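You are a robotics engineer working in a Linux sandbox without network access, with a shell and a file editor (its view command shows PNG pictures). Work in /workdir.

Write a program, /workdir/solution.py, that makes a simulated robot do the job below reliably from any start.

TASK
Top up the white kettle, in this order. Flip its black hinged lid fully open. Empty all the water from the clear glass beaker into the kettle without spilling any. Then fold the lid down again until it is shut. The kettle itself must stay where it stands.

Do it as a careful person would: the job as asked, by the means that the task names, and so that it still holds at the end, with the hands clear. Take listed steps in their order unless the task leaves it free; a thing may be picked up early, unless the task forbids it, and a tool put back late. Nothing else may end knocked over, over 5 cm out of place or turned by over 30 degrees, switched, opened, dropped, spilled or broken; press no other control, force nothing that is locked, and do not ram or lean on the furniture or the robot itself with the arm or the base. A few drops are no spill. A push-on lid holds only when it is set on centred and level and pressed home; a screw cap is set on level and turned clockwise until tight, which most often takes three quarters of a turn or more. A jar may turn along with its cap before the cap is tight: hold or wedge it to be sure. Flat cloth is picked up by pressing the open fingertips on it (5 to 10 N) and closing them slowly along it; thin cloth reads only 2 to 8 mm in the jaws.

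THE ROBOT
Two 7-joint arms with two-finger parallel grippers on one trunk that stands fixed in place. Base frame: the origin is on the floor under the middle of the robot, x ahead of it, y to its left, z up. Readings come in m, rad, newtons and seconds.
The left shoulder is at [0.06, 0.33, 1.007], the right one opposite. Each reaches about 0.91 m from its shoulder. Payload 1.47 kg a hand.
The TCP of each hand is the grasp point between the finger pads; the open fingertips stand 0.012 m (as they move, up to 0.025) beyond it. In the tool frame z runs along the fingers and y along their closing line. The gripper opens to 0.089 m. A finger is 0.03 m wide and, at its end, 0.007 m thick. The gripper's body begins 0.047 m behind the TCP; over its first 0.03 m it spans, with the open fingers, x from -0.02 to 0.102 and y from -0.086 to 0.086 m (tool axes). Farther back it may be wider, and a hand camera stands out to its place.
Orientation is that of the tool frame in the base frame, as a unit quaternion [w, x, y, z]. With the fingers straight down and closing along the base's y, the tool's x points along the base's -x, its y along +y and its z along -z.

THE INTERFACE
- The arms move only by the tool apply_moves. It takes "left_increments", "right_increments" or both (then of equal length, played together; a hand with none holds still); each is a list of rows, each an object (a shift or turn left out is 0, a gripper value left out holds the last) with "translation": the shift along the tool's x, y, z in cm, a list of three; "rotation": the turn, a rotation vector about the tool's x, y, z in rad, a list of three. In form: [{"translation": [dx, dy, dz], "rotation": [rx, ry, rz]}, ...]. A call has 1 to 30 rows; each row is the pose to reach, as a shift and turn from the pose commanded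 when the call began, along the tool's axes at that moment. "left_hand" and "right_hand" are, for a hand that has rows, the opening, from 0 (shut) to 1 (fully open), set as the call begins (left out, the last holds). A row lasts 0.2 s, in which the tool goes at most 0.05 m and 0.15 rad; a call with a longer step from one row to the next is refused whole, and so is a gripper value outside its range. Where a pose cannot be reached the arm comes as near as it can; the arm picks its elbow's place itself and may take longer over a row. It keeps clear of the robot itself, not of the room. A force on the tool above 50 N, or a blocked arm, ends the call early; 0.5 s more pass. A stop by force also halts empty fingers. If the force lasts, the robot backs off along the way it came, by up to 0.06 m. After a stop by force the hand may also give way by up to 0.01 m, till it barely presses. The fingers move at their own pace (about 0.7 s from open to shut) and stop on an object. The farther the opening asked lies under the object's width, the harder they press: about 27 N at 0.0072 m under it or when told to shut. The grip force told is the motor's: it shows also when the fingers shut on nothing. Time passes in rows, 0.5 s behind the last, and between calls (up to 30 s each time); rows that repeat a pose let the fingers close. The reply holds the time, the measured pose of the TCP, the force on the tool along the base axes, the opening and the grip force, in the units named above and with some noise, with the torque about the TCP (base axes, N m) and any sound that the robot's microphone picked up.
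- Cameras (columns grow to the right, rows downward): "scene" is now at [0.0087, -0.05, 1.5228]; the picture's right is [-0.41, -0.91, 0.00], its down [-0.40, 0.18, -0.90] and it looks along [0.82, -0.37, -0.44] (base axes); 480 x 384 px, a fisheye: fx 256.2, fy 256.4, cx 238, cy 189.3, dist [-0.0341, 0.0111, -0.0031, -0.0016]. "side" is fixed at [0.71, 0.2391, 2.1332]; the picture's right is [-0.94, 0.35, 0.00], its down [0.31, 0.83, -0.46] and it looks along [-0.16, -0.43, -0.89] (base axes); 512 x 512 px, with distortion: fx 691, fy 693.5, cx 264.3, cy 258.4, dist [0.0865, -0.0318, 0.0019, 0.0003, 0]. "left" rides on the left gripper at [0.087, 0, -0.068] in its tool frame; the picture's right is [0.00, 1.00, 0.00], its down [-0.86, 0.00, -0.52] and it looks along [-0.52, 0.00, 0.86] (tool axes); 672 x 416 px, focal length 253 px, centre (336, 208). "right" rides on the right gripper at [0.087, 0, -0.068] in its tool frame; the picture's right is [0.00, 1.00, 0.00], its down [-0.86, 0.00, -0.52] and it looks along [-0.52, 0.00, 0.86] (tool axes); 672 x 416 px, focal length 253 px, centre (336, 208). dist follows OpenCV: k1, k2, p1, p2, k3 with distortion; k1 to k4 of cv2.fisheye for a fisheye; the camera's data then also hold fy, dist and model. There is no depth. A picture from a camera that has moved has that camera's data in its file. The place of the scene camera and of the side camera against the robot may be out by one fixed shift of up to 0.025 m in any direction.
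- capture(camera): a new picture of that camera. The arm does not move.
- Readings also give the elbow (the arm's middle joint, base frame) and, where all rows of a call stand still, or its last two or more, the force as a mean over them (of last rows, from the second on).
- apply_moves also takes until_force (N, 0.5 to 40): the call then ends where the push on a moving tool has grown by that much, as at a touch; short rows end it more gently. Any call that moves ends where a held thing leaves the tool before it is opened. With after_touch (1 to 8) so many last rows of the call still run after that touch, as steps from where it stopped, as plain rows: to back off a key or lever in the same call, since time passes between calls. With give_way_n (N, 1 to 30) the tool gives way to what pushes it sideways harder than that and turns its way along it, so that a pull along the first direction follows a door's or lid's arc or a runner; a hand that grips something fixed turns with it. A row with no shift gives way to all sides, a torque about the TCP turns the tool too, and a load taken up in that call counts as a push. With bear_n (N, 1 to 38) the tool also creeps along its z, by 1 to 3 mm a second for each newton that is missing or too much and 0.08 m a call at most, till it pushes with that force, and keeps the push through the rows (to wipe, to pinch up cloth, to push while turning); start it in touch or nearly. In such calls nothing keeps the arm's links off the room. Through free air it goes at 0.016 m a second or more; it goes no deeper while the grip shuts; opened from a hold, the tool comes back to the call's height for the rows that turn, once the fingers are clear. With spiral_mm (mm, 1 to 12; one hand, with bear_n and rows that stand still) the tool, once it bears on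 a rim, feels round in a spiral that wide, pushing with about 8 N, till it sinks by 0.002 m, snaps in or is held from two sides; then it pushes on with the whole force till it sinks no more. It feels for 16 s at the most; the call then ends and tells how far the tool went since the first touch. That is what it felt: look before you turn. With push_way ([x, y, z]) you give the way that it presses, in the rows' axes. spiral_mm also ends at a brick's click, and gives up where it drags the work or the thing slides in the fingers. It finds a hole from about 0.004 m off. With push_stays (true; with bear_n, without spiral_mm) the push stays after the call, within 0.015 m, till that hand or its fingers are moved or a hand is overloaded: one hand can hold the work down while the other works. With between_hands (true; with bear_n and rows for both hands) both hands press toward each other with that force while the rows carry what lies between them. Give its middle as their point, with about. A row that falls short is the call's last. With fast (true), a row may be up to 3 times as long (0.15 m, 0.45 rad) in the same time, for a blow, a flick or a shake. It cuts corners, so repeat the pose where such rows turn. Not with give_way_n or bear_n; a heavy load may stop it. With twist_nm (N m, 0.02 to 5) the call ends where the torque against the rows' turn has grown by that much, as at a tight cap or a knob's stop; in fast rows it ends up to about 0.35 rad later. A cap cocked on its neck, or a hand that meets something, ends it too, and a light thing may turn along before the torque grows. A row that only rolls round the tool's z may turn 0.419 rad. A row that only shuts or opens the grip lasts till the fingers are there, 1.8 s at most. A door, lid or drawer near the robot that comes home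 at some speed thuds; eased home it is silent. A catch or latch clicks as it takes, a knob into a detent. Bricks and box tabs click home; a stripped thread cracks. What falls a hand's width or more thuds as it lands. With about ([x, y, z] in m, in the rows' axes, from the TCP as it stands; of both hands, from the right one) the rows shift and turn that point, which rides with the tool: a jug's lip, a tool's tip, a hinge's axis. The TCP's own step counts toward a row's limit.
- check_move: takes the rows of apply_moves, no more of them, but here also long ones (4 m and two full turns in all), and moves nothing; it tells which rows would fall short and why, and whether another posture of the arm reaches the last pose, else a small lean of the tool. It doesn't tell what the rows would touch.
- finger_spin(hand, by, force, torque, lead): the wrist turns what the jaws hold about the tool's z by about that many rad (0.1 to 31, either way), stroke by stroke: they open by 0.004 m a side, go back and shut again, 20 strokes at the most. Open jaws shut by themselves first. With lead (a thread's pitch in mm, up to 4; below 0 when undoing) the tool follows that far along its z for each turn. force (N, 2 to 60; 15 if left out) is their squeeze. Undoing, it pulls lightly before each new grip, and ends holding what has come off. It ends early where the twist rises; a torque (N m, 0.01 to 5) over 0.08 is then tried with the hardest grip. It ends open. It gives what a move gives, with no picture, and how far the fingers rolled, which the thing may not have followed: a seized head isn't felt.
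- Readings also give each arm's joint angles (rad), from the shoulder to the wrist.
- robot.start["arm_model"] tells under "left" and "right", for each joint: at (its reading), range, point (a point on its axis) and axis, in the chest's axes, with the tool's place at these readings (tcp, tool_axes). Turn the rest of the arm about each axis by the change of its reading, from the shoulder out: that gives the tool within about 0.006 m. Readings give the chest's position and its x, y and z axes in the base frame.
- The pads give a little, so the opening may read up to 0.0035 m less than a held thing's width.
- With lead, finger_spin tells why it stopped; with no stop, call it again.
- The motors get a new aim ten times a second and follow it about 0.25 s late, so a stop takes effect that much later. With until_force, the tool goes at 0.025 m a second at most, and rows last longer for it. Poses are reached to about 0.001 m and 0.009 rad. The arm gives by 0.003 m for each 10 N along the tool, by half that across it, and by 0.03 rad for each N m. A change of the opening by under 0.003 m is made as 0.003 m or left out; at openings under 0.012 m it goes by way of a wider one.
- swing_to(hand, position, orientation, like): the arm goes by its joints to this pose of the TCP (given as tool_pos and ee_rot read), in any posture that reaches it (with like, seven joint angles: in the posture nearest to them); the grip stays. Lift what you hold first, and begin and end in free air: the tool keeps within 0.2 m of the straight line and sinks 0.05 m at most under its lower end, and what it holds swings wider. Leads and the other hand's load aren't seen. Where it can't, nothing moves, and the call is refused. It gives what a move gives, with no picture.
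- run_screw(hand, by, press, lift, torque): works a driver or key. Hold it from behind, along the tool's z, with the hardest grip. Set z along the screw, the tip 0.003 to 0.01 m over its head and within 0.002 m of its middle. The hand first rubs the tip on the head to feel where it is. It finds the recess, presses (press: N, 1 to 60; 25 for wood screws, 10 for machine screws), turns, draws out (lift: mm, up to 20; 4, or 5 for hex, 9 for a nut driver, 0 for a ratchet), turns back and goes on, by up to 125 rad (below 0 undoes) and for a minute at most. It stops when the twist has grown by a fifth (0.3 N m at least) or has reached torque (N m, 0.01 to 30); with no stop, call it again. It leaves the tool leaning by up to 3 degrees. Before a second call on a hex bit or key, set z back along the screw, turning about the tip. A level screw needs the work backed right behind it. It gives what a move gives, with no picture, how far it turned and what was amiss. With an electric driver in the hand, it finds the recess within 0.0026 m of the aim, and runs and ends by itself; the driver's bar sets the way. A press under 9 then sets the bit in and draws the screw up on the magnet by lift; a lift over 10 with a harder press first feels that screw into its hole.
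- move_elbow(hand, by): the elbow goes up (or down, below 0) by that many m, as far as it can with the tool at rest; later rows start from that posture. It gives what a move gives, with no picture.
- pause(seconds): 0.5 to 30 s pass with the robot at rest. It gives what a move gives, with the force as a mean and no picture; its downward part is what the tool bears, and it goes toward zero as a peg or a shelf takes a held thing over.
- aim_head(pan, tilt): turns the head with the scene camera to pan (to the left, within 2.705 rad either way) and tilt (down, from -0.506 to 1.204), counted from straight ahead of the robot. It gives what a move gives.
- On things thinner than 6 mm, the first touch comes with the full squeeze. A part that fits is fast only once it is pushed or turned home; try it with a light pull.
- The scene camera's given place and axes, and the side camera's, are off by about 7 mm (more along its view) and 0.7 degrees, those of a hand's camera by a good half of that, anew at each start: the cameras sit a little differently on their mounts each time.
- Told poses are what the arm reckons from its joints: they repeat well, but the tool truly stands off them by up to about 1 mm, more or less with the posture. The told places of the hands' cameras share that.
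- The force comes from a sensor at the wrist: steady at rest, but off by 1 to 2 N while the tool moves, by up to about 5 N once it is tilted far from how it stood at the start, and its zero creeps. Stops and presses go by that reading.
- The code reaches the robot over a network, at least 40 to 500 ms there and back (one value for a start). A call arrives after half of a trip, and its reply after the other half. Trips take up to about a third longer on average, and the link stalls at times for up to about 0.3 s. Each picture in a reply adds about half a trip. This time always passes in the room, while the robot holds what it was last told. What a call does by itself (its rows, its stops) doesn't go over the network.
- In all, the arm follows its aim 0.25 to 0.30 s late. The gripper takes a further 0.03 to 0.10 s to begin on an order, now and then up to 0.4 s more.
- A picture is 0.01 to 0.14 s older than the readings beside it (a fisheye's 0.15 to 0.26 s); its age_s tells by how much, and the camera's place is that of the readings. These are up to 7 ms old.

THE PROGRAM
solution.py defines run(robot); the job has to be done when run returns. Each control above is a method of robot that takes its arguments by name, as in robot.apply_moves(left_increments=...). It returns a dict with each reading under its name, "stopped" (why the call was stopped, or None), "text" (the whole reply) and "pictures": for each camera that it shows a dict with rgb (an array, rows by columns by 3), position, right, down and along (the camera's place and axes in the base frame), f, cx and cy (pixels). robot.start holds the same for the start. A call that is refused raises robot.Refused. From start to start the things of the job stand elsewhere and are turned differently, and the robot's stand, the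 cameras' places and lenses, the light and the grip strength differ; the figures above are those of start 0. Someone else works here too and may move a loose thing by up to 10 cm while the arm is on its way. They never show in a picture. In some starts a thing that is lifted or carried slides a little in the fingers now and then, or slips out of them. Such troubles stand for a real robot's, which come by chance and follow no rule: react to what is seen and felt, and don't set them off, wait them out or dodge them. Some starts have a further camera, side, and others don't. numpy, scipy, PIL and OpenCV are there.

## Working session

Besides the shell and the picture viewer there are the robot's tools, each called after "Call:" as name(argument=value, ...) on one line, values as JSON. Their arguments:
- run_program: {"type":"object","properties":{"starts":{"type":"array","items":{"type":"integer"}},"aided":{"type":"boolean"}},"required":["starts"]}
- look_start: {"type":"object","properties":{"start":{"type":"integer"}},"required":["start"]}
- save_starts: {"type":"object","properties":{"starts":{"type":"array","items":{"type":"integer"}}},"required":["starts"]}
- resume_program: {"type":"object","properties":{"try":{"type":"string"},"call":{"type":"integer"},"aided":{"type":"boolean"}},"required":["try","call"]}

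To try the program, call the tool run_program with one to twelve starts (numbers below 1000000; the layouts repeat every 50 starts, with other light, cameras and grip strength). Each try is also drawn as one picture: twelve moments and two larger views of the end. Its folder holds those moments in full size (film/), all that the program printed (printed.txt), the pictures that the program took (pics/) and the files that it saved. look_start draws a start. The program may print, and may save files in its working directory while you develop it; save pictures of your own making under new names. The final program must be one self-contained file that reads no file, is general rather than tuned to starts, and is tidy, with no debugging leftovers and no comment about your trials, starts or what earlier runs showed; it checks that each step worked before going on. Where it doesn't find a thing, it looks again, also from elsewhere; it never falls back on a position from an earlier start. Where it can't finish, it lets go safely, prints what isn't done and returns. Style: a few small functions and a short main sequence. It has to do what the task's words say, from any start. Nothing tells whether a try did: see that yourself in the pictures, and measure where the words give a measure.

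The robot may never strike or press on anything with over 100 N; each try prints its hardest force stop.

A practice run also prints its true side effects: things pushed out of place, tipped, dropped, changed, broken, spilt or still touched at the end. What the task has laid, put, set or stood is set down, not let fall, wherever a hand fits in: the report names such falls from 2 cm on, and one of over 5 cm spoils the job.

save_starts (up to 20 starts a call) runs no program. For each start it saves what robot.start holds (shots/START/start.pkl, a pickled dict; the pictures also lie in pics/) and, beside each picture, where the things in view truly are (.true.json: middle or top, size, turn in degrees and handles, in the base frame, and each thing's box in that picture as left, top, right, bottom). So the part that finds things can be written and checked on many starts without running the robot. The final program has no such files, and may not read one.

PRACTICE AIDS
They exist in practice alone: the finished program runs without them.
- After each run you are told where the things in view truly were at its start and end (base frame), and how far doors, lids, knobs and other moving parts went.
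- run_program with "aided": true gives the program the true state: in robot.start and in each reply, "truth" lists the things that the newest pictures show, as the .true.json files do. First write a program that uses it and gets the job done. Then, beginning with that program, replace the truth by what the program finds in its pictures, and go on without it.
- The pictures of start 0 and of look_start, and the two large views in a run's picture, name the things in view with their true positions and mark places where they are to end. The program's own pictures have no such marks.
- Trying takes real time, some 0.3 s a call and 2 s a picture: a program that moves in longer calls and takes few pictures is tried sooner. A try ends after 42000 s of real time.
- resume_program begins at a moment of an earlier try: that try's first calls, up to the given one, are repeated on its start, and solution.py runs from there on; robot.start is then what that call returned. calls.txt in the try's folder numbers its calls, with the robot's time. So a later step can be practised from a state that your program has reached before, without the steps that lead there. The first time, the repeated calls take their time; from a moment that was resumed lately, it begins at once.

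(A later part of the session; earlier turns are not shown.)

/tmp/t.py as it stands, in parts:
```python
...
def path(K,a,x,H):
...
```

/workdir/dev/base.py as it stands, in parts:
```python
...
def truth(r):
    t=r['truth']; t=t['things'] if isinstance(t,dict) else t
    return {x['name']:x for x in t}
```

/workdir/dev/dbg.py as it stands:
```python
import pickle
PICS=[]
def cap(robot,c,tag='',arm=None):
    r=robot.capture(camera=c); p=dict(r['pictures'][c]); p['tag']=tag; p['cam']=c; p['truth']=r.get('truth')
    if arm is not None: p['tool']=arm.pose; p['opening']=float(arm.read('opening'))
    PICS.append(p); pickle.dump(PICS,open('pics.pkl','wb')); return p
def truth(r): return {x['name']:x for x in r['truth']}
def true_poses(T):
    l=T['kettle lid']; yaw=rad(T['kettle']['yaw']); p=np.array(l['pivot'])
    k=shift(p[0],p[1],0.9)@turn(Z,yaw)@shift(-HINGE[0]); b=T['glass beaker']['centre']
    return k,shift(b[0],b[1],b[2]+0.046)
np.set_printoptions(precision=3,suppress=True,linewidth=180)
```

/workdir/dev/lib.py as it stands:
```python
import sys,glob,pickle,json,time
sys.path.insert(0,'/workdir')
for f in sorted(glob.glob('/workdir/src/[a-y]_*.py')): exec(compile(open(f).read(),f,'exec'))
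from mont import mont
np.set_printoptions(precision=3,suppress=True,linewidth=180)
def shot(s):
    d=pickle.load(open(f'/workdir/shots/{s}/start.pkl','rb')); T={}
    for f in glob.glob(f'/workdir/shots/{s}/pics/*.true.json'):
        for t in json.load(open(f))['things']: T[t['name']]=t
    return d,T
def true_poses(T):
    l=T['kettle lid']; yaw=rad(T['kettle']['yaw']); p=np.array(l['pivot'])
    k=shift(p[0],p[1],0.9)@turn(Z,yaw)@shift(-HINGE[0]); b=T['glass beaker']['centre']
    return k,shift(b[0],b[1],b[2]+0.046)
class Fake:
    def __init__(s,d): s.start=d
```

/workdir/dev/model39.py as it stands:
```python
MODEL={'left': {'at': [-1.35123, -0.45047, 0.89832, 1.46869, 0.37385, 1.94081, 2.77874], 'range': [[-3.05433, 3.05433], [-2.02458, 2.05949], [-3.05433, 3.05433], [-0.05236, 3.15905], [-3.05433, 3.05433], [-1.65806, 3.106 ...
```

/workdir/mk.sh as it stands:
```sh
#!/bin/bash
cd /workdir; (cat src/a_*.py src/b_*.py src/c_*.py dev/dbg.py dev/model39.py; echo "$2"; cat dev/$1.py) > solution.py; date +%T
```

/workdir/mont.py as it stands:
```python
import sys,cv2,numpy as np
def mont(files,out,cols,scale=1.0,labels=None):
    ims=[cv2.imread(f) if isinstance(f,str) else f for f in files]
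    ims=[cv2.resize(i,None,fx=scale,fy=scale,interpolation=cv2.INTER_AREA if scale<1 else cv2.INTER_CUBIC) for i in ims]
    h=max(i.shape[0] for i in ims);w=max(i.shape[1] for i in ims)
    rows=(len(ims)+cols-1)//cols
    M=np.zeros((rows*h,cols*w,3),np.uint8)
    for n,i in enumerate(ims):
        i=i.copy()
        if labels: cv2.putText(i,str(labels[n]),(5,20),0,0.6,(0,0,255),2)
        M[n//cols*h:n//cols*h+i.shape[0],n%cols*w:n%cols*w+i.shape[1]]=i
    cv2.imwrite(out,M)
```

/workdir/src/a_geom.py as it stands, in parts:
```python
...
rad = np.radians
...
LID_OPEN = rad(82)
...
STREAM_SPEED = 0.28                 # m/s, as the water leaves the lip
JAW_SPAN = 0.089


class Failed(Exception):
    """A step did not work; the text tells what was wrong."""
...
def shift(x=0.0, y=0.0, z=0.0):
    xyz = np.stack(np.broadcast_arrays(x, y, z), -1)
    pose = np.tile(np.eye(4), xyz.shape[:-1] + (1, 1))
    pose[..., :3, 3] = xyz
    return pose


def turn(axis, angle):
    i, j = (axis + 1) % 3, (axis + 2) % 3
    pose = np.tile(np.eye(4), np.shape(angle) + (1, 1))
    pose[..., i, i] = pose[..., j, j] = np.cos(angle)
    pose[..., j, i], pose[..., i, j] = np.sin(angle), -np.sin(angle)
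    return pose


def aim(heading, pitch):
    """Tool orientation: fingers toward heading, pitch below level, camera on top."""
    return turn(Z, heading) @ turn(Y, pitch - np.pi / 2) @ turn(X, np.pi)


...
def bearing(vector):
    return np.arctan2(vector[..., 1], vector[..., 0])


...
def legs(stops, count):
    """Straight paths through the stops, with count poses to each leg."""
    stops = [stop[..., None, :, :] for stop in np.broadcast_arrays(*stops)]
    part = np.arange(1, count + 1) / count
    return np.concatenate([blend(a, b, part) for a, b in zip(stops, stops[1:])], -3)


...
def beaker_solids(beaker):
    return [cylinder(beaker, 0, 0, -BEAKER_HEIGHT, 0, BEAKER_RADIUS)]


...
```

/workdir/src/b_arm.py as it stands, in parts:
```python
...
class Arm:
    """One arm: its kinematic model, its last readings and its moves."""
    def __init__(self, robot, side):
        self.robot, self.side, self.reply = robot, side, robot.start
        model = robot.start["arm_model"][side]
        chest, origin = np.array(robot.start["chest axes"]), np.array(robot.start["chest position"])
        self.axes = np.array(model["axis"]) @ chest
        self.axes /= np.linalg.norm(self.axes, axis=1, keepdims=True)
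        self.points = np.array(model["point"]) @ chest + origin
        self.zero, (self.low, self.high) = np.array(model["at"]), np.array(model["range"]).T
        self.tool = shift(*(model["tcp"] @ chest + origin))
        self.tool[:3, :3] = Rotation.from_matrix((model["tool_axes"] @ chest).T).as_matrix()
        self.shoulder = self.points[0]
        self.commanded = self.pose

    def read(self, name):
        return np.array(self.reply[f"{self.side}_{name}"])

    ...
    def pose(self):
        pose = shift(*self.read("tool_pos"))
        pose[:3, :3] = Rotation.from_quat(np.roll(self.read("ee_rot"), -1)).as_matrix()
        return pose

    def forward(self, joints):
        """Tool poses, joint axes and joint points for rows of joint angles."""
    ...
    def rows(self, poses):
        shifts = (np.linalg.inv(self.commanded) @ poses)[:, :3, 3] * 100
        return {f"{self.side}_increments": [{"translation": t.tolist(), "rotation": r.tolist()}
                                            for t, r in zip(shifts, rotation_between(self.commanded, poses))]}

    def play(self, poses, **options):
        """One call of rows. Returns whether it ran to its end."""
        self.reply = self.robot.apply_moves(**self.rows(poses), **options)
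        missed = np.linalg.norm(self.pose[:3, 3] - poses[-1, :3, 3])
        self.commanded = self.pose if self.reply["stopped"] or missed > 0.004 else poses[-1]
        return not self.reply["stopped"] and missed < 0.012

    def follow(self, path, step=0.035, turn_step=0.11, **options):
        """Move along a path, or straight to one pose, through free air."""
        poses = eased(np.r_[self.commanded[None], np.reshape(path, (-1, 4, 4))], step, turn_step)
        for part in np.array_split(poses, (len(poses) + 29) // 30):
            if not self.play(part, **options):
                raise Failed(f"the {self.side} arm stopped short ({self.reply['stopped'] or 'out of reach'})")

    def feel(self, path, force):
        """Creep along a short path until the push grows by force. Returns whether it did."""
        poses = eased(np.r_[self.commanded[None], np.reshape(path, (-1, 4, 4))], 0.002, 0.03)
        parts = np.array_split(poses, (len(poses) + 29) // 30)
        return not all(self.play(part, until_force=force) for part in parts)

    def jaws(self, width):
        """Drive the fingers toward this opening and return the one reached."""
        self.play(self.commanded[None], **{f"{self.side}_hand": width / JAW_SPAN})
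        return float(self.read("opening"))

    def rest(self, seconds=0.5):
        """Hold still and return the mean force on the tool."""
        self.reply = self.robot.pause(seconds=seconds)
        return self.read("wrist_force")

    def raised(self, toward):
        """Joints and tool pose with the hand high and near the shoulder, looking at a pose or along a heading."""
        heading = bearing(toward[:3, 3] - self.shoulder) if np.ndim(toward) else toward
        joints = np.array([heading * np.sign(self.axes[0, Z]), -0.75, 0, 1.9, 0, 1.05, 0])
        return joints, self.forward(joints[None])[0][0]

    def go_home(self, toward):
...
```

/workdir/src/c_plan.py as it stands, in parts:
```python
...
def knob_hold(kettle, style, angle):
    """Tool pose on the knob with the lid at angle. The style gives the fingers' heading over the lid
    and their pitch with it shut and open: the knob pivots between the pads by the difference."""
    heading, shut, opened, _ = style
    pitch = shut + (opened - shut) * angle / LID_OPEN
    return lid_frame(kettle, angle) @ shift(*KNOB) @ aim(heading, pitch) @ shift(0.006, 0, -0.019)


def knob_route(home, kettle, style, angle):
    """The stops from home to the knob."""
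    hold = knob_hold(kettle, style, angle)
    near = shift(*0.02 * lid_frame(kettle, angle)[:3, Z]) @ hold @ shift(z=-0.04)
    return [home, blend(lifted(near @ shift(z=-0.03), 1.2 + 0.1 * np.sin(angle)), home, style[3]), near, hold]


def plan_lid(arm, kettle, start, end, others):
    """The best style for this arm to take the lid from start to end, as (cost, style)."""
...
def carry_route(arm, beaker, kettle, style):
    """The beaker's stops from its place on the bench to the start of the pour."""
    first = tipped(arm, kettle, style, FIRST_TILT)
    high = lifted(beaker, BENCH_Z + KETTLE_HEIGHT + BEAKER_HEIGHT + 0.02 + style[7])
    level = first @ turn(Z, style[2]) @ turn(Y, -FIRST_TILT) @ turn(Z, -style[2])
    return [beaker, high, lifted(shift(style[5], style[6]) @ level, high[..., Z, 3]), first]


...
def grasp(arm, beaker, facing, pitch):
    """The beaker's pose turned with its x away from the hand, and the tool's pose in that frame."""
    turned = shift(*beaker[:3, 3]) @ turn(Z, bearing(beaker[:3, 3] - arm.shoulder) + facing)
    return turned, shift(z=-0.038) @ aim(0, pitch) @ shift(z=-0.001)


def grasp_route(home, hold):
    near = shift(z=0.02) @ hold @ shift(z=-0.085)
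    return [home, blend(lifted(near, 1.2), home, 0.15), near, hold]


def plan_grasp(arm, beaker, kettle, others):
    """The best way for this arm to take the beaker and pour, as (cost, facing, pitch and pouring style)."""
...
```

View /workdir/v/m.png

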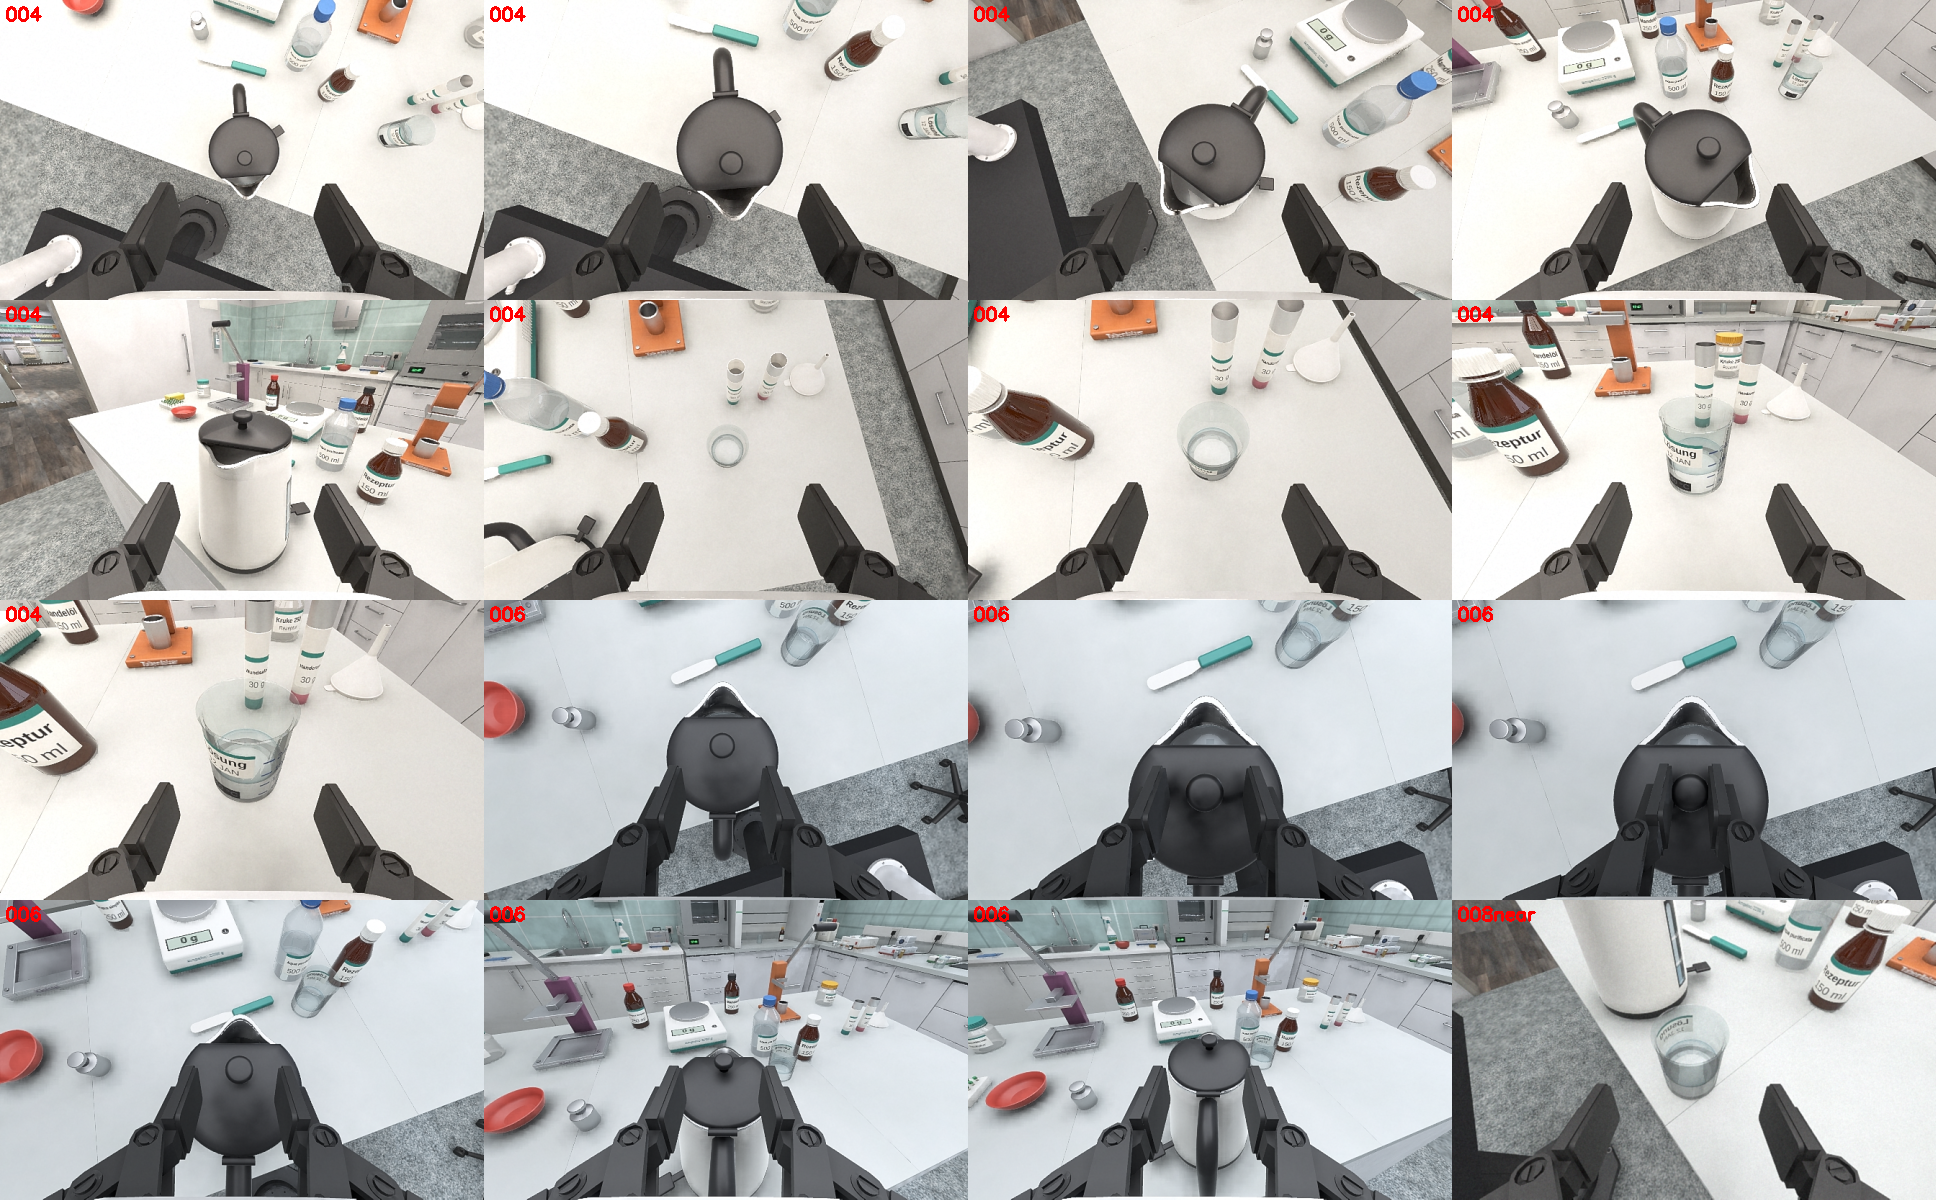

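```bash
cd /workdir; export OMP_NUM_THREADS=1; python3 -c "
exec(open('dev/lib.py').read())
for s in range(40):
    d,T=shot(s); K,B=true_poses(T)
    print(s,np.array(d['left_tool_pos']),np.array(d['right_tool_pos']),np.array(d['head pan, tilt']),K[:2,3],B[:2,3],int(T['kettle']['yaw']))
print(d.keys())
"
cat > dev/e5.py <<'EOF'
def overlook(arm, target, side=0.0):
    heading = bearing(target[:3, 3] - arm.shoulder) + side
    back = (1.38 - target[Z, 3]) / np.tan(rad(72))
    return shift(*target[:2, 3], 1.38) @ turn(Z, heading) @ shift(-back) @ aim(0, rad(41)) @ shift(-0.087, 0, 0.068)
import time
def run(robot):
    robot.start.setdefault('arm_model',MODEL)
    arms=[Arm(robot,s) for s in('left','right')]; T=truth(robot.start); out={'left':1,'right':-1}
    def look(a,tag):
        p=cap(robot,a.side,tag,a); T.update(truth(p)); return p
    pan=robot.start['head pan, tilt'][0]; work=0.7*np.array([np.cos(pan),np.sin(pan),0])
    for a in arms:
        o=out[a.side]; h0=np.clip(o*bearing(work-a.shoulder)-0.45,-0.45,1.0)
        for h in (h0,h0+0.45,h0+0.9):
            a.go_home(o*h); look(a,'survey')
        a.go_home(o*max(h0+0.9,1.0))
    K,B=true_poses(T)
    def park(a): a.go_home(out[a.side]*1.0)
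    for name,P in(('kettle',K@shift(z=0.2)),('beaker',B)):
        a=min(arms,key=lambda a:np.linalg.norm(a.shoulder-P[:3,3])); a.go_home(P)
        for side in(-0.5,0.5):
            a.follow(overlook(a,P,side)); look(a,'over '+name)
        park(a)
    def lid(a0,a1):
        K,B=true_poses(T)
        R=[plan_lid(a,K,a0,a1,beaker_solids(B)) for a in arms]; i=np.argmin([r[0] for r in R]); a=arms[i]; st=R[i][1]
        print('lid',a.side,R[i][0],np.degrees(st[:3]),st[3])
        a.go_home(K); home=a.commanded; route=knob_route(home,K,st,a0)
        a.follow(legs(route[:3],6)); look(a,'near knob %d'%np.degrees(a0))
        K2,_=true_poses(T); 
        if np.abs(K2-K).max()>0.003: print('KETTLE MOVED',K2[:2,3]-K[:2,3]); K=K2; route=knob_route(home,K,st,a0)
        a.jaws(0.055); a.follow(route[3],0.012); print('grip',a.jaws(0.013),a.rest())
        H=lambda x:knob_hold(K,st,rad(x))
        if a1>0:
            F=[]
            for x in np.arange(0.5,5.1,0.5): a.play(H(x)[None]); F.append(a.read('wrist_force')[2]); 
            print('lift',np.array(F)); a.follow([H(x) for x in np.linspace(5,83,14)],0.012,0.08); print('open',a.rest())
        else:
            a.follow([H(x) for x in np.linspace(82,4,14)],0.012,0.08); F=[]
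            for x in np.arange(3,-3.1,-0.5):
                a.play(H(x)[None]); F.append(a.read('wrist_force')[2])
                if 'click' in a.reply['text']: print('click at',x,a.reply.get('heard')); break
            print('press',np.array(F))
        a.jaws(0.055); back=knob_route(home,K,st,a1)[::-1]
        a.follow(back[1],0.015); a.follow(legs(back[1:],6)); a.jaws(JAW_SPAN); look(a,'home after %d'%np.degrees(a1)); print(T['kettle lid']['now'])
        a.follow(overlook(a,K@shift(z=0.2))); look(a,'over after %d'%np.degrees(a1)); park(a)
    lid(0,LID_OPEN)
    K,B=true_poses(T)
    R=[plan_grasp(a,B,K,[]) for a in arms]; i=np.argmin([r[0] for r in R]); a=arms[i]; x=R[i][1]; print('grasp',a.side,R[i][0],np.degrees(x[:5]),x[5:])
    a.go_home(B); home=a.commanded; look(a,'home beaker'); turned,grip=grasp(a,B,*x[:2]); route=grasp_route(home,turned@grip)
    a.follow(legs(route[:3],6)); look(a,'near beaker'); _,B2=true_poses(T)
    if np.abs(B2-B).max()>0.003:
        print('BEAKER MOVED',B2[:2,3]-B[:2,3]); B=B2; turned,grip=grasp(a,B,*x[:2]); route=grasp_route(home,turned@grip); a.follow(route[2]); look(a,'near beaker')
    a.follow(route[3],0.015); f0=a.rest(); look(a,'at beaker'); print('grip',a.jaws(0.055))
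    stops=carry_route(a,turned,K,x[2:]); a.follow(shift(z=0.015)@a.commanded,0.008); print('weight',a.rest(1)-f0); look(a,'lifted')
    a.follow(stops[1]@grip,0.02); a.follow(legs(stops[1:3],6)@grip,0.02,0.08); look(a,'carried'); print(T['glass beaker'])
    a.follow(legs(stops[2:0:-1],6)@grip,0.02,0.08); a.follow(shift(z=0.012)@turned@grip,0.02); look(a,'back'); print(T['glass beaker']); a.rest()
    print('touch',a.feel(shift(z=-0.008)@turned@grip,2),a.pose[2,3]-(turned@grip)[2,3]); a.jaws(JAW_SPAN)
    a.follow(route[2],0.015); look(a,'released'); a.follow(legs(route[2::-1],6)); park(a)
    lid(LID_OPEN,0)
    print('time',a.reply['time_s'])
EOF
./mk.sh e5 ""
```

```text
0 [0.327 0.33  1.229] [ 0.214 -0.238  1.346] [-0.424  0.459] [ 0.595 -0.138] [ 0.782 -0.497] 25
1 [0.301 0.109 1.346] [ 0.291 -0.133  1.346] [-0.129  0.478] [0.62  0.078] [ 0.719 -0.112] -4
2 [0.272 0.17  1.346] [ 0.305 -0.097  1.346] [0.284 0.799] [0.593 0.133] [ 0.627 -0.128] 163
3 [0.327 0.33  1.229] [ 0.261 -0.185  1.345] [-0.133  0.948] [ 0.58  -0.066] [ 0.584 -0.381] 92
4 [0.242 0.209 1.346] [ 0.312 -0.074  1.345] [0.253 0.89 ] [0.596 0.255] [ 0.704 -0.018] 69
5 [0.281 0.153 1.346] [ 0.297 -0.119  1.346] [-0.237  0.658] [0.649 0.19 ] [ 0.702 -0.213] -82
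6 [0.434 0.33  1.23 ] [ 0.252 -0.198  1.346] [0.021 0.291] [ 0.659 -0.081] [ 0.637 -0.365] -168
7 [0.309 0.087 1.346] [ 0.29  -0.136  1.346] [0.288 0.387] [0.584 0.022] [ 0.742 -0.189] 162
8 [0.302 0.108 1.346] [ 0.291 -0.133  1.346] [-0.276  0.34 ] [ 0.613 -0.014] [ 0.69  -0.216] 105
9 [0.327 0.33  1.23 ] [ 0.244 -0.206  1.346] [-0.04   0.504] [ 0.605 -0.085] [ 0.728 -0.264] 29
10 [0.296 0.122 1.346] [ 0.297 -0.121  1.346] [0.066 0.326] [0.666 0.202] [ 0.64  -0.218] -102
11 [0.284 0.149 1.346] [ 0.303 -0.104  1.346] [0.367 0.658] [0.688 0.129] [ 0.733 -0.17 ] -179
12 [0.287 0.142 1.346] [ 0.328 -0.33   1.229] [-0.157  0.885] [0.627 0.222] [ 0.611 -0.233] 30
13 [0.327 0.33  1.229] [ 0.265 -0.18   1.346] [-0.314  1.04 ] [ 0.522 -0.019] [ 0.74  -0.209] 79
14 [0.283 0.15  1.346] [ 0.3   -0.113  1.345] [-0.122  0.62 ] [0.601 0.11 ] [ 0.59  -0.238] 27
15 [0.434 0.33  1.229] [ 0.237 -0.215  1.346] [0.01  0.958] [ 0.626 -0.009] [ 0.696 -0.446] -152
16 [0.327 0.33  1.229] [ 0.225 -0.229  1.346] [-0.241  0.93 ] [ 0.583 -0.161] [ 0.699 -0.403] 100
17 [0.195 0.254 1.346] [ 0.327 -0.33   1.23 ] [1.33  0.518] [0.152 0.638] [0.511 0.419] -78
18 [0.327 0.33  1.229] [ 0.252 -0.198  1.346] [-0.175  0.538] [ 0.601 -0.037] [ 0.633 -0.362] -148
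19 [0.3   0.109 1.346] [ 0.308 -0.09   1.346] [-0.082  0.351] [0.633 0.115] [ 0.709 -0.223] 90
20 [0.265 0.179 1.347] [ 0.31  -0.081  1.346] [-0.241  0.408] [0.717 0.232] [ 0.563 -0.206] 163
21 [0.434 0.33  1.229] [ 0.259 -0.189  1.346] [0.166 0.766] [ 0.614 -0.054] [ 0.826 -0.493] 106
22 [0.301 0.11  1.346] [ 0.3   -0.112  1.345] [0.286 0.888] [0.649 0.154] [ 0.734 -0.224] -87
23 [0.327 0.33  1.229] [ 0.246 -0.205  1.346] [-0.44  0.81] [ 0.64  -0.177] [ 0.765 -0.429] 104
24 [0.433 0.331 1.23 ] [ 0.266 -0.178  1.345] [0.164 0.789] [ 0.657 -0.   ] [ 0.58  -0.266] -73
25 [0.252 0.198 1.346] [ 0.327 -0.331  1.228] [-0.11   1.051] [0.592 0.238] [ 0.722 -0.129] 109
26 [0.309 0.084 1.346] [ 0.27  -0.172  1.345] [-0.23   0.483] [0.693 0.133] [ 0.786 -0.511] 83
27 [0.308 0.089 1.346] [ 0.303 -0.106  1.345] [-0.358  0.721] [0.594 0.177] [ 0.688 -0.388] -114
28 [0.209 0.583 1.346] [ 0.327 -0.33   1.229] [-0.052  0.864] [0.598 0.365] [ 0.567 -0.178] -69
29 [0.271 0.17  1.346] [ 0.311 -0.078  1.346] [0.106 0.49 ] [0.67  0.207] [ 0.568 -0.106] -145
30 [0.327 0.33  1.23 ] [ 0.247 -0.204  1.346] [-0.264  0.323] [ 0.648 -0.007] [ 0.663 -0.38 ] 178
31 [0.278 0.159 1.346] [ 0.301 -0.111  1.345] [-0.003  0.339] [0.618 0.128] [ 0.714 -0.111] 49
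32 [0.274 0.166 1.345] [ 0.297 -0.121  1.345] [-0.318  0.436] [0.685 0.172] [ 0.607 -0.266] 164
33 [0.244 0.559 1.346] [ 0.327 -0.33   1.229] [-0.18   0.831] [0.673 0.249] [ 0.668 -0.223] 23
34 [0.251 0.199 1.346] [ 0.327 -0.33   1.229] [0.18  0.976] [0.543 0.298] [ 0.53  -0.066] -23
35 [0.31  0.08  1.346] [ 0.276 -0.163  1.346] [-0.201  0.436] [0.621 0.003] [ 0.738 -0.217] 107
36 [0.434 0.33  1.229] [ 0.254 -0.196  1.346] [-0.539  0.665] [ 0.629 -0.107] [ 0.588 -0.324] -14
37 [0.273 0.168 1.346] [ 0.309 -0.084  1.345] [-0.15   0.852] [0.678 0.192] [ 0.837 -0.201] 144
38 [0.306 0.094 1.346] [ 0.291 -0.133  1.347] [0.222 0.941] [0.718 0.061] [ 0.744 -0.226] 170
39 [0.434 0.33  1.229] [ 0.248 -0.202  1.345] [0.131 0.492] [ 0.609 -0.073] [ 0.564 -0.269] 42
dict_keys(['stopped', 'text', 'time_s', 'left_tool_pos', 'left_ee_rot', 'left_wrist_force', 'left_wrist_torque', 'left_opening', 'left_finger_force', 'left_joint angles', 'left_elbow', 'right_tool_pos', 'right_ee_rot', 'right_wrist_force', 'right_wrist_torque', 'right_opening', 'right_finger_force', 'right_joint angles', 'right_elbow', 'chest position', 'chest axes', 'head pan, tilt', 'pictures', 'arm_model'])
21:11:19
```

Call:
run_program(starts=[1,17], aided=true)

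```text
start 1: the program crashed; ended at 0 s after 1 calls; force stops 0; side effects: none; picture: runs/011_start1/film.png
truly, at the start (base frame, m): kettle lid middle [0.62, 0.079, 1.099], turned to -0.0 degrees (shut 0.0, open 82.0); glass beaker middle [0.719, -0.112, 0.946], turned -142.0 degrees; kettle middle [0.648, 0.076, 0.998], turned -4.0 degrees
truly, at the end (base frame, m): kettle lid middle [0.62, 0.079, 1.099], turned to -0.0 degrees (shut 0.0, open 82.0); glass beaker middle [0.719, -0.112, 0.946], turned -142.0 degrees; kettle middle [0.648, 0.076, 0.998], turned -4.0 degrees
truly, parts that move: kettle lid turns from 0 (shut) to 82 (open) degrees: -0 at the start, -0 to -0 on the way, -0 at the end
Traceback (most recent call last):
  File "solution.py", line 440, in run
    a.go_home(o*h); look(a,'survey')
    ~~~~~~~~~^^^^^
  File "solution.py", line 281, in go_home
    self.reply = self.robot.swing_to(hand=self.side, position=goal[:3, 3].tolist(),
                 ~~~~~~~~~~~~~~~~~~~^^^^^^^^^^^^^^^^^^^^^^^^^^^^^^^^^^^^^^^^^^^^^^^
Refused: it found no way there; nothing moved

start 17: the program crashed; ended at 0 s after 1 calls; force stops 0; side effects: none; picture: runs/011_start17/film.png
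truly, at the start (base frame, m): kettle lid middle [0.152, 0.638, 1.099], turned to -0.0 degrees (shut 0.0, open 82.0); glass beaker middle [0.511, 0.419, 0.946], turned 60.0 degrees; kettle middle [0.157, 0.611, 0.998], turned -78.0 degrees
truly, at the end (base frame, m): kettle lid middle [0.152, 0.638, 1.099], turned to -0.0 degrees (shut 0.0, open 82.0); glass beaker middle [0.511, 0.419, 0.946], turned 60.0 degrees; kettle middle [0.157, 0.611, 0.998], turned -78.0 degrees
truly, parts that move: kettle lid turns from 0 (shut) to 82 (open) degrees: -0 at the start, -0 to -0 on the way, -0 at the end
Traceback (most recent call last):
  File "solution.py", line 440, in run
    a.go_home(o*h); look(a,'survey')
    ~~~~~~~~~^^^^^
  File "solution.py", line 281, in go_home
    self.reply = self.robot.swing_to(hand=self.side, position=goal[:3, 3].tolist(),
                 ~~~~~~~~~~~~~~~~~~~^^^^^^^^^^^^^^^^^^^^^^^^^^^^^^^^^^^^^^^^^^^^^^^
Refused: it found no way there; nothing moved
```

```bash
cd /workdir; export OMP_NUM_THREADS=1; cat dev/e3.py | head -20; grep -n "swing" -r runs/*/calls.txt | head; cat runs/011_start1/calls.txt; python3 -c "
exec(open('dev/lib.py').read())
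for s in (0,1,7,17,39):
  d,T=shot(s)
  for side in('left','right'):
    a=Arm(Fake(d),side); q0=a.read('joint angles'); print(s,side,q0,a.low,a.high) 
    for h in(-0.45,0,0.45,0.9):
        q1,P=a.raised(h); t=np.linspace(0,1,21)[:,None]; path=a.forward(q0+(q1-q0)*t)[0][:,:3,3]
        u=path[-1]-path[0]; u/=np.linalg.norm(u); dv=path-path[0]; dev=np.linalg.norm(dv-(dv@u)[:,None]*u,axis=1).max()
        print('   ',h,P[:3,3],'dev',round(dev,3),'sink',round(min(path[0,2],path[-1,2])-path[:,2].min(),3))
"
```

```text
def run(robot):
    K,B=true_poses(truth(robot.start)); arms={s:Arm(robot,s) for s in('left','right')}
    arms['right'].swing(arms['right'].raised(rad(-45)))
    a=arms['left']; hd=bearing(K[:3,3]-a.shoulder); a.swing(a.raised(hd)); home=a.commanded
    c,st=plan_lid(a,hd,K,0,LID_OPEN,beaker_solids(B)); print(c,np.degrees(st))
    come,leave=lid_route(a,home,K,st,0,LID_OPEN)
    a.follow(legs(come[:3],6),left_hand=0.7); a.follow(come[3],0.015); print(a.jaws(0.013),a.rest())
    for ang in (rad(10),rad(45),LID_OPEN):
        a.follow([knob_hold(K,st,x) for x in np.linspace(max(ang-rad(37),0),ang,8)],0.006,0.06); print(a.rest(),a.read('joint angles'))
    a.jaws(0.06); a.follow(legs(leave,6)); a.swing(a.raised(rad(60)))
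    a=arms['right']; hd=bearing(B[:3,3]-a.shoulder); a.swing(a.raised(hd)); home=a.commanded
    c,h,p=plan_grasp(a,hd,B,K,[]); grip=beaker_grip(p); hold=B@turn(Z,h)@grip; route=grasp_route(home,hold)
    a.follow(legs(route[:3],6)); cap(robot,'right','near',a); a.follow(hold,0.015); cap(robot,'right','at',a); print('empty',a.rest(2)); print(a.jaws(0.055),a.rest()); cap(robot,'right','gripped',a)
    c,stops,st=plan_pour(a,a.read('joint angles'),hold,grip,K,[]); print(c,np.degrees(st))
    a.follow(legs(list(stops),4),0.025,0.08); print('full',a.rest(2),a.read('wrist_torque')); cap(robot,'right','over',a)
    last=0
    for t in (30,40,50,60,70,80,85,90,95,100,105,115):
        a.follow([tipped(K,st,x)@grip for x in np.linspace(last,rad(t),6)],0.01,0.03); last=rad(t)
        cap(robot,'right',f't{t}',a)
        print(t,a.rest(3),a.read('wrist_torque'),a.reply.get('heard'))
runs/004_start0/calls.txt:18:18 26.1 s swing_to
runs/006_start7/calls.txt:1:1 3.8 s swing_to
runs/007_start7/calls.txt:1:1 3.8 s swing_to
runs/008_start39/calls.txt:1:1 4.5 s swing_to
runs/008_start39/calls.txt:2:2 8.8 s swing_to
runs/008_start39/calls.txt:15:15 40.1 s swing_to
runs/008_start39/calls.txt:16:16 42.2 s swing_to
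runs/009_start39/calls.txt:1:1 4.5 s swing_to
runs/009_start39/calls.txt:2:2 8.8 s swing_to
runs/009_start39/calls.txt:15:15 40.1 s swing_to
0 left [ 1.583 -0.923 -0.569  1.686 -0.567  2.213 -2.29 ] [-3.054 -2.025 -3.054 -0.052 -3.054 -1.658 -3.054] [3.054 2.059 3.054 3.159 3.054 3.107 3.054]
    -0.45 [0.388 0.172 1.384] dev 0.031 sink 0.0
    0 [0.424 0.33  1.384] dev 0.042 sink 0.0
    0.45 [0.388 0.488 1.384] dev 0.037 sink 0.0
    0.9 [0.286 0.615 1.384] dev 0.036 sink 0.0
0 right [ 1.061 -0.475 -0.199  1.22  -0.131  2.382 -2.354] [-3.054 -2.025 -3.054 -0.052 -3.054 -1.658 -3.054] [3.054 2.059 3.054 3.159 3.054 3.107 3.054]
    -0.45 [ 0.388 -0.488  1.384] dev 0.076 sink 0.001
    0 [ 0.424 -0.33   1.384] dev 0.05 sink 0.001
    0.45 [ 0.388 -0.172  1.384] dev 0.026 sink 0.001
    0.9 [ 0.286 -0.045  1.384] dev 0.019 sink 0.001
1 left [ 0.463  0.021  0.291  0.782 -0.009  2.339 -2.393] [-3.054 -2.025 -3.054 -0.052 -3.054 -1.658 -3.054] [3.054 2.059 3.054 3.159 3.054 3.107 3.054]
    -0.45 [0.388 0.172 1.384] dev 0.03 sink 0.0
    0 [0.424 0.33  1.384] dev 0.047 sink 0.0
    0.45 [0.388 0.488 1.384] dev 0.082 sink 0.0
    0.9 [0.286 0.615 1.384] dev 0.132 sink 0.0
1 right [ 0.632 -0.08   0.063  0.906  0.007  2.316 -2.443] [-3.054 -2.025 -3.054 -0.052 -3.054 -1.658 -3.054] [3.054 2.059 3.054 3.159 3.054 3.107 3.054]
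    -0.45 [ 0.388 -0.488  1.384] dev 0.075 sink 0.0
    0 [ 0.424 -0.33   1.384] dev 0.041 sink 0.0
    0.45 [ 0.388 -0.172  1.384] dev 0.022 sink 0.0
    0.9 [ 0.286 -0.045  1.384] dev 0.017 sink 0.0
7 left [ 0.588  0.15   0.262  0.602 -0.056  2.393 -2.334] [-3.054 -2.025 -3.054 -0.052 -3.054 -1.658 -3.054] [3.054 2.059 3.054 3.159 3.054 3.107 3.054]
    -0.45 [0.388 0.171 1.384] dev 0.034 sink 0.0
    0 [0.424 0.33  1.384] dev 0.051 sink 0.0
    0.45 [0.388 0.488 1.384] dev 0.088 sink 0.0
    0.9 [0.286 0.615 1.384] dev 0.14 sink 0.0
7 right [ 0.85  -0.094 -0.124  0.92  -0.017  2.314 -2.428] [-3.054 -2.025 -3.054 -0.052 -3.054 -1.658 -3.054] [3.054 2.059 3.054 3.159 3.054 3.107 3.054]
    -0.45 [ 0.388 -0.489  1.384] dev 0.074 sink 0.0
    0 [ 0.424 -0.33   1.384] dev 0.04 sink 0.0
    0.45 [ 0.388 -0.172  1.384] dev 0.018 sink 0.0
    0.9 [ 0.286 -0.045  1.384] dev 0.021 sink 0.0
17 left [ 0.881 -0.52  -0.12   1.251 -0.089  2.403 -2.431] [-3.054 -2.025 -3.054 -0.052 -3.054 -1.658 -3.054] [3.054 2.059 3.054 3.159 3.054 3.107 3.054]
    -0.45 [0.388 0.172 1.384] dev 0.025 sink 0.001
    0 [0.424 0.33  1.384] dev 0.052 sink 0.001
    0.45 [0.388 0.488 1.384] dev 0.079 sink 0.001
    0.9 [0.286 0.615 1.384] dev 0.112 sink 0.001
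17 right [ 1.136 -0.73  -0.52   1.724 -0.382  2.046 -2.59 ] [-3.054 -2.025 -3.054 -0.052 -3.054 -1.658 -3.054] [3.054 2.059 3.054 3.159 3.054 3.107 3.054]
    -0.45 [ 0.388 -0.488  1.384] dev 0.022 sink 0.0
    0 [ 0.424 -0.33   1.384] dev 0.016 sink 0.0
    0.45 [ 0.388 -0.172  1.384] dev 0.01 sink 0.0
    0.9 [ 0.286 -0.045  1.384] dev 0.029 sink 0.0
39 left [-1.351 -0.45   0.899  1.468  0.374  1.941  2.779] [-3.054 -2.025 -3.054 -0.052 -3.054 -1.658 -3.054] [3.054 2.059 3.054 3.159 3.054 3.107 3.054]
    -0.45 [0.388 0.172 1.384] dev 0.02 sink 0.0
    0 [0.424 0.33  1.384] dev 0.014 sink 0.0
    0.45 [0.387 0.488 1.384] dev 0.016 sink 0.0
    0.9 [0.286 0.615 1.384] dev 0.042 sink 0.0
39 right [ 0.977 -0.34  -0.197  1.143 -0.093  2.332 -2.416] [-3.054 -2.025 -3.054 -0.052 -3.054 -1.658 -3.054] [3.054 2.059 3.054 3.159 3.054 3.107 3.054]
    -0.45 [ 0.388 -0.488  1.384] dev 0.07 sink 0.001
    0 [ 0.424 -0.33   1.384] dev 0.042 sink 0.001
    0.45 [ 0.388 -0.172  1.384] dev 0.02 sink 0.001
    0.9 [ 0.286 -0.045  1.384] dev 0.023 sink 0.001cat: runs/011_start1/calls.txt: No such file or directory
```

```bash
cd /workdir; ls runs/010_start39 runs/011_start1; grep -n -A12 "def raised" runs/010_start39/*.py | head -40; grep -n -A10 "def swing" runs/010_start39/*.py | head -20; cat runs/008_start39/printed.txt | head -20
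```

```text
runs/010_start39:
calls.txt
film.png
pics.pkl
printed.txt
solution.py

runs/011_start1:
film
film.png
pics
printed.txt
solution.py
274:    def raised(self, heading):
275-        """Joints that hold the hand high and near the shoulder, its camera looking down along heading."""
276-        return np.array([heading * np.sign(self.axes[0, Z]), -0.65, 0, 1.75, 0, 1.55, 0])
277-
278-    def swing(self, joints):
279-        goal = self.forward(joints[None])[0][0]
280-        quaternion = np.roll(Rotation.from_matrix(goal[:3, :3]).as_quat(), 1)
281-        self.reply = self.robot.swing_to(hand=self.side, position=goal[:3, 3].tolist(),
282-                                         orientation=quaternion.tolist(), like=joints.tolist())
283-        if self.reply["stopped"] or np.linalg.norm(self.pose[:3, 3] - goal[:3, 3]) > 0.01:
284-            self.commanded = self.pose
285-            raise Failed(f"the {self.side} arm was held up in a swing")
286-        self.commanded = goal
278:    def swing(self, joints):
279-        goal = self.forward(joints[None])[0][0]
280-        quaternion = np.roll(Rotation.from_matrix(goal[:3, :3]).as_quat(), 1)
281-        self.reply = self.robot.swing_to(hand=self.side, position=goal[:3, 3].tolist(),
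282-                                         orientation=quaternion.tolist(), like=joints.tolist())
283-        if self.reply["stopped"] or np.linalg.norm(self.pose[:3, 3] - goal[:3, 3]) > 0.01:
284-            self.commanded = self.pose
285-            raise Failed(f"the {self.side} arm was held up in a swing")
286-        self.commanded = goal
287-
288-
1.2358366996204178 [300.  50.  35.]
0.0238 [-0.2 -0.2  0.2]
[-0.5  1.  -3.1] [ 0.45   0.213  0.255  1.531 -0.227  0.766  0.536]
[-2.1  1.6 -2. ] [0.202 0.298 0.33  1.347 0.422 0.937 0.314]
[-2.1  0.8 -0.1] [-0.016  0.471  0.394  1.216  0.873  1.129  0.353]
empty [ 0.3  0.1 -0.9]
0.069 [ 0.1  0.1 -0.9]
2.6925931081244845 [125.1  40. ]
full [ 0.4 -0.5 -2.9] [0.16 0.04 0.05]
30 [ 0.5 -0.1 -2.6] [0.08 0.06 0.04] None
40 [ 0.3 -0.2 -2.8] [0.11 0.03 0.03] None
50 [ 0.3 -0.1 -2.7] [0.08 0.03 0.03] None
60 [ 0.1 -0.3 -2.7] [0.09 0.   0.03] None
70 [ 0.1 -0.3 -2.1] [0.07 0.01 0.03] None
80 [ 0.1 -0.1 -1.7] [ 0.04 -0.01  0.02] None
85 [ 0.3 -0.3 -1.6] [ 0.05 -0.01  0.04] None
90 [-0.1 -0.3 -1.6] [ 0.04 -0.05  0.04] None
95 [ 0.  -0.1 -1.4] [ 0.01 -0.04  0.02] None
100 [-0.1 -0.1 -1.5] [ 0.   -0.06  0.02] None
105 [-0.1  0.1 -1.4] [-0.03 -0.06 -0.01] None
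```

```bash
cd /workdir; cat > dev/e6.py <<'EOF'
def run(robot):
    arms=[Arm(robot,s) for s in('left','right')]
    def sw(a,q,like=True):
        q=np.array(q,float); q[0]*=np.sign(a.axes[0,2]); goal=a.forward(q[None])[0][0]; qu=np.roll(Rotation.from_matrix(goal[:3,:3]).as_quat(),1)
        try:
            a.reply=robot.swing_to(hand=a.side,position=goal[:3,3].tolist(),orientation=qu.tolist(),**({'like':q.tolist()} if like else {})); a.commanded=goal
            print('OK ',a.side,q,goal[:3,3],a.read('joint angles'),a.pose[:3,3],a.reply['time_s']); return True
        except robot.Refused as e:
            print('NO ',a.side,q,goal[:3,3],e, '|',robot.check_move(**a.rows(goal[None]))['text'][:600]); return False
    L,R=arms
    for q in ([0.82,-0.75,0,1.9,0,1.05,0],[0.3,-0.75,0,1.9,0,1.05,0],[0.82,-0.65,0,1.75,0,1.55,0],[0.82,-0.75,0,1.9,0,1.05,0],[0,-0.75,0,1.9,0,1.05,0],[-0.45,-0.75,0,1.9,0,1.05,0],[1.3,-0.75,0,1.9,0,1.05,0],[1.7,-0.75,0,1.9,0,1.05,0]): sw(L,q)
    for q in ([-0.82,-0.75,0,1.9,0,1.05,0],[-0.3,-0.75,0,1.9,0,1.05,0],[0.45,-0.75,0,1.9,0,1.05,0],[-1.2,-0.75,0,1.9,0,1.05,0]): sw(R,q)
EOF
./mk.sh e6 ""
```

```text
21:14:18
```

Call:
run_program(starts=[17], aided=true)

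```text
start 17: the program ran to its end; ended at 33 s after 13 calls; force stops 0; side effects: none; picture: runs/012_start17/film.png
truly, at the start (base frame, m): kettle lid middle [0.152, 0.638, 1.099], turned to -0.0 degrees (shut 0.0, open 82.0); glass beaker middle [0.511, 0.419, 0.946], turned 60.0 degrees; kettle middle [0.157, 0.611, 0.998], turned -78.0 degrees
truly, at the end (base frame, m): kettle lid middle [0.152, 0.638, 1.099], turned to -0.0 degrees (shut 0.0, open 82.0); glass beaker middle [0.511, 0.419, 0.946], turned 60.0 degrees; kettle middle [0.157, 0.611, 0.998], turned -78.0 degrees
truly, parts that move: kettle lid turns from 0 (shut) to 82 (open) degrees: -0 at the start, -0 to -0 on the way, -0 at the end; kettle switch turns from 0 (shut) to 14 (open) degrees: -0 at the start, -0 to -0 on the way, -0 at the end
NO  left [-0.82 -0.75  0.    1.9   0.    1.05  0.  ] [0.308 0.596 1.384] it found no way there; nothing moved | left hand would fall short: row 1 (row 1: the arm would meet the robot's body; short by 0.27 m and 1.798 rad; another posture of the arm reaches the last pose)
OK  left [-0.3  -0.75  0.    1.9   0.    1.05  0.  ] [0.408 0.438 1.384] [-1.976 -0.41   0.7    1.087 -2.185 -1.559  2.625] [0.408 0.438 1.384] 8.7
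OK  left [-0.82 -0.65  0.    1.75  0.    1.55  0.  ] [0.277 0.563 1.315] [-0.81  -0.651 -0.005  1.751 -0.007  1.55   0.002] [0.277 0.562 1.314] 13.9
OK  left [-0.82 -0.75  0.    1.9   0.    1.05  0.  ] [0.308 0.596 1.384] [-0.801 -0.749 -0.007  1.897 -0.016  1.054  0.01 ] [0.308 0.596 1.384] 15.5
OK  left [-0.   -0.75  0.    1.9   0.    1.05  0.  ] [0.424 0.33  1.384] [ 0.002 -0.745  0.002  1.894 -0.009  1.056  0.009] [0.424 0.33  1.384] 17.4
OK  left [ 0.45 -0.75  0.    1.9   0.    1.05  0.  ] [0.388 0.172 1.384] [ 0.447 -0.747  0.     1.897  0.003  1.052 -0.002] [0.388 0.171 1.384] 19.1
OK  left [-1.3  -0.75  0.    1.9   0.    1.05  0.  ] [0.157 0.681 1.384] [-1.267 -0.749 -0.016  1.899 -0.026  1.052  0.021] [0.157 0.681 1.384] 21.9
OK  left [-1.7  -0.75  0.    1.9   0.    1.05  0.  ] [0.013 0.691 1.384] [-1.714 -0.75   0.003  1.901  0.012  1.049 -0.012] [0.013 0.691 1.384] 23.4
OK  right [-0.82 -0.75  0.    1.9   0.    1.05  0.  ] [ 0.308 -0.596  1.384] [-0.801 -0.75  -0.007  1.902 -0.017  1.049  0.014] [ 0.308 -0.596  1.383] 27.2
OK  right [-0.3  -0.75  0.    1.9   0.    1.05  0.  ] [ 0.408 -0.437  1.384] [-0.295 -0.749  0.     1.897 -0.007  1.054  0.007] [ 0.407 -0.437  1.384] 28.7
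OK  right [ 0.45 -0.75  0.    1.9   0.    1.05  0.  ] [ 0.388 -0.172  1.384] [ 0.447 -0.75   0.005  1.902 -0.002  1.047  0.005] [ 0.388 -0.171  1.383] 30.5
OK  right [-1.2  -0.75  0.    1.9   0.    1.05  0.  ] [ 0.192 -0.669  1.384] [-1.171 -0.75  -0.016  1.901 -0.019  1.049  0.016] [ 0.191 -0.67   1.384] 33.2
```

```bash
cd /workdir; python3 - <<'EOF'
s=open('src/b_arm.py').read()
i=s.index("    def raised(self, toward):")
s=s[:i]+'''    def raised(self, toward, posture=HOME):
        """Joints and tool pose with the hand high and near the shoulder, facing a pose or a heading."""
        heading = bearing(toward[:3, 3] - self.shoulder) if np.ndim(toward) else toward
        joints = np.r_[heading * np.sign(self.axes[0, Z]), posture]
        return joints, self.forward(joints[None])[0][0]

    def swing(self, joints, goal):
        """Go by the joints. Returns whether the arm got to this very posture."""
        quaternion = np.roll(Rotation.from_matrix(goal[:3, :3]).as_quat(), 1)
        try:
            self.reply = self.robot.swing_to(hand=self.side, position=goal[:3, 3].tolist(),
                                             orientation=quaternion.tolist(), like=joints.tolist())
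        except self.robot.Refused:
            return False
        self.commanded = self.pose
        if self.reply["stopped"]:
            raise Failed(f"the {self.side} arm was held up in a swing")
        return np.abs(self.read("joint angles") - joints).max() < 0.3

    def go_home(self, toward):
        """Swing to the raised posture; a bent-over wrist gets there by way of a steeper one."""
        if abs(self.read("joint angles")[5]) < 1.9 and self.swing(*self.raised(toward)):
            return
        for heading in self.outward * np.array([0.8, 0.4, 0, 1.2]):
            if self.swing(*self.raised(heading, STEEP)) and self.swing(*self.raised(toward)):
                return
        raise Failed(f"the {self.side} arm found no way to its raised posture")

    def park(self):
        self.go_home(self.outward)
'''
s=s.replace('''        self.shoulder = self.points[0]
''','''        self.shoulder = self.points[0]
        self.outward = np.sign(self.shoulder[Y])
''')
open('src/b_arm.py','w').write(s)
s=open('src/a_geom.py').read()
s=s.replace('''JAW_SPAN = 0.089
''','''JAW_SPAN = 0.089
HOME = (-0.75, 0, 1.9, 0, 1.05, 0)  # joint angles from the second on
STEEP = (-0.65, 0, 1.75, 0, 1.55, 0)
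''')
open('src/a_geom.py','w').write(s)
s=open('dev/e5.py').read()
s=s.replace('''    for a in arms:
        o=out[a.side]; h0=np.clip(o*bearing(work-a.shoulder)-0.45,-0.45,1.0)
        for h in (h0,h0+0.45,h0+0.9):
            a.go_home(o*h); look(a,'survey')
        a.go_home(o*max(h0+0.9,1.0))
''','''    for a in arms: a.park()
    for a in arms:
        o=out[a.side]; h0=np.clip(o*bearing(work-a.shoulder)-0.45,-0.45,1.0)
        for h in (h0+0.9,h0+0.45,h0):
            a.go_home(o*h); look(a,'survey')
        a.park()
''')
s=s.replace("import time\n","""import time
_sw=Arm.swing
def _sw2(self,j,g):
    r=_sw(self,j,g)
    if not r: print('SWING FAIL',self.side,j,self.read('joint angles'))
    return r
Arm.swing=_sw2
""")
open('dev/e5.py','w').write(s)
EOF
./mk.sh e5 ""
```

```text
21:16:35
```

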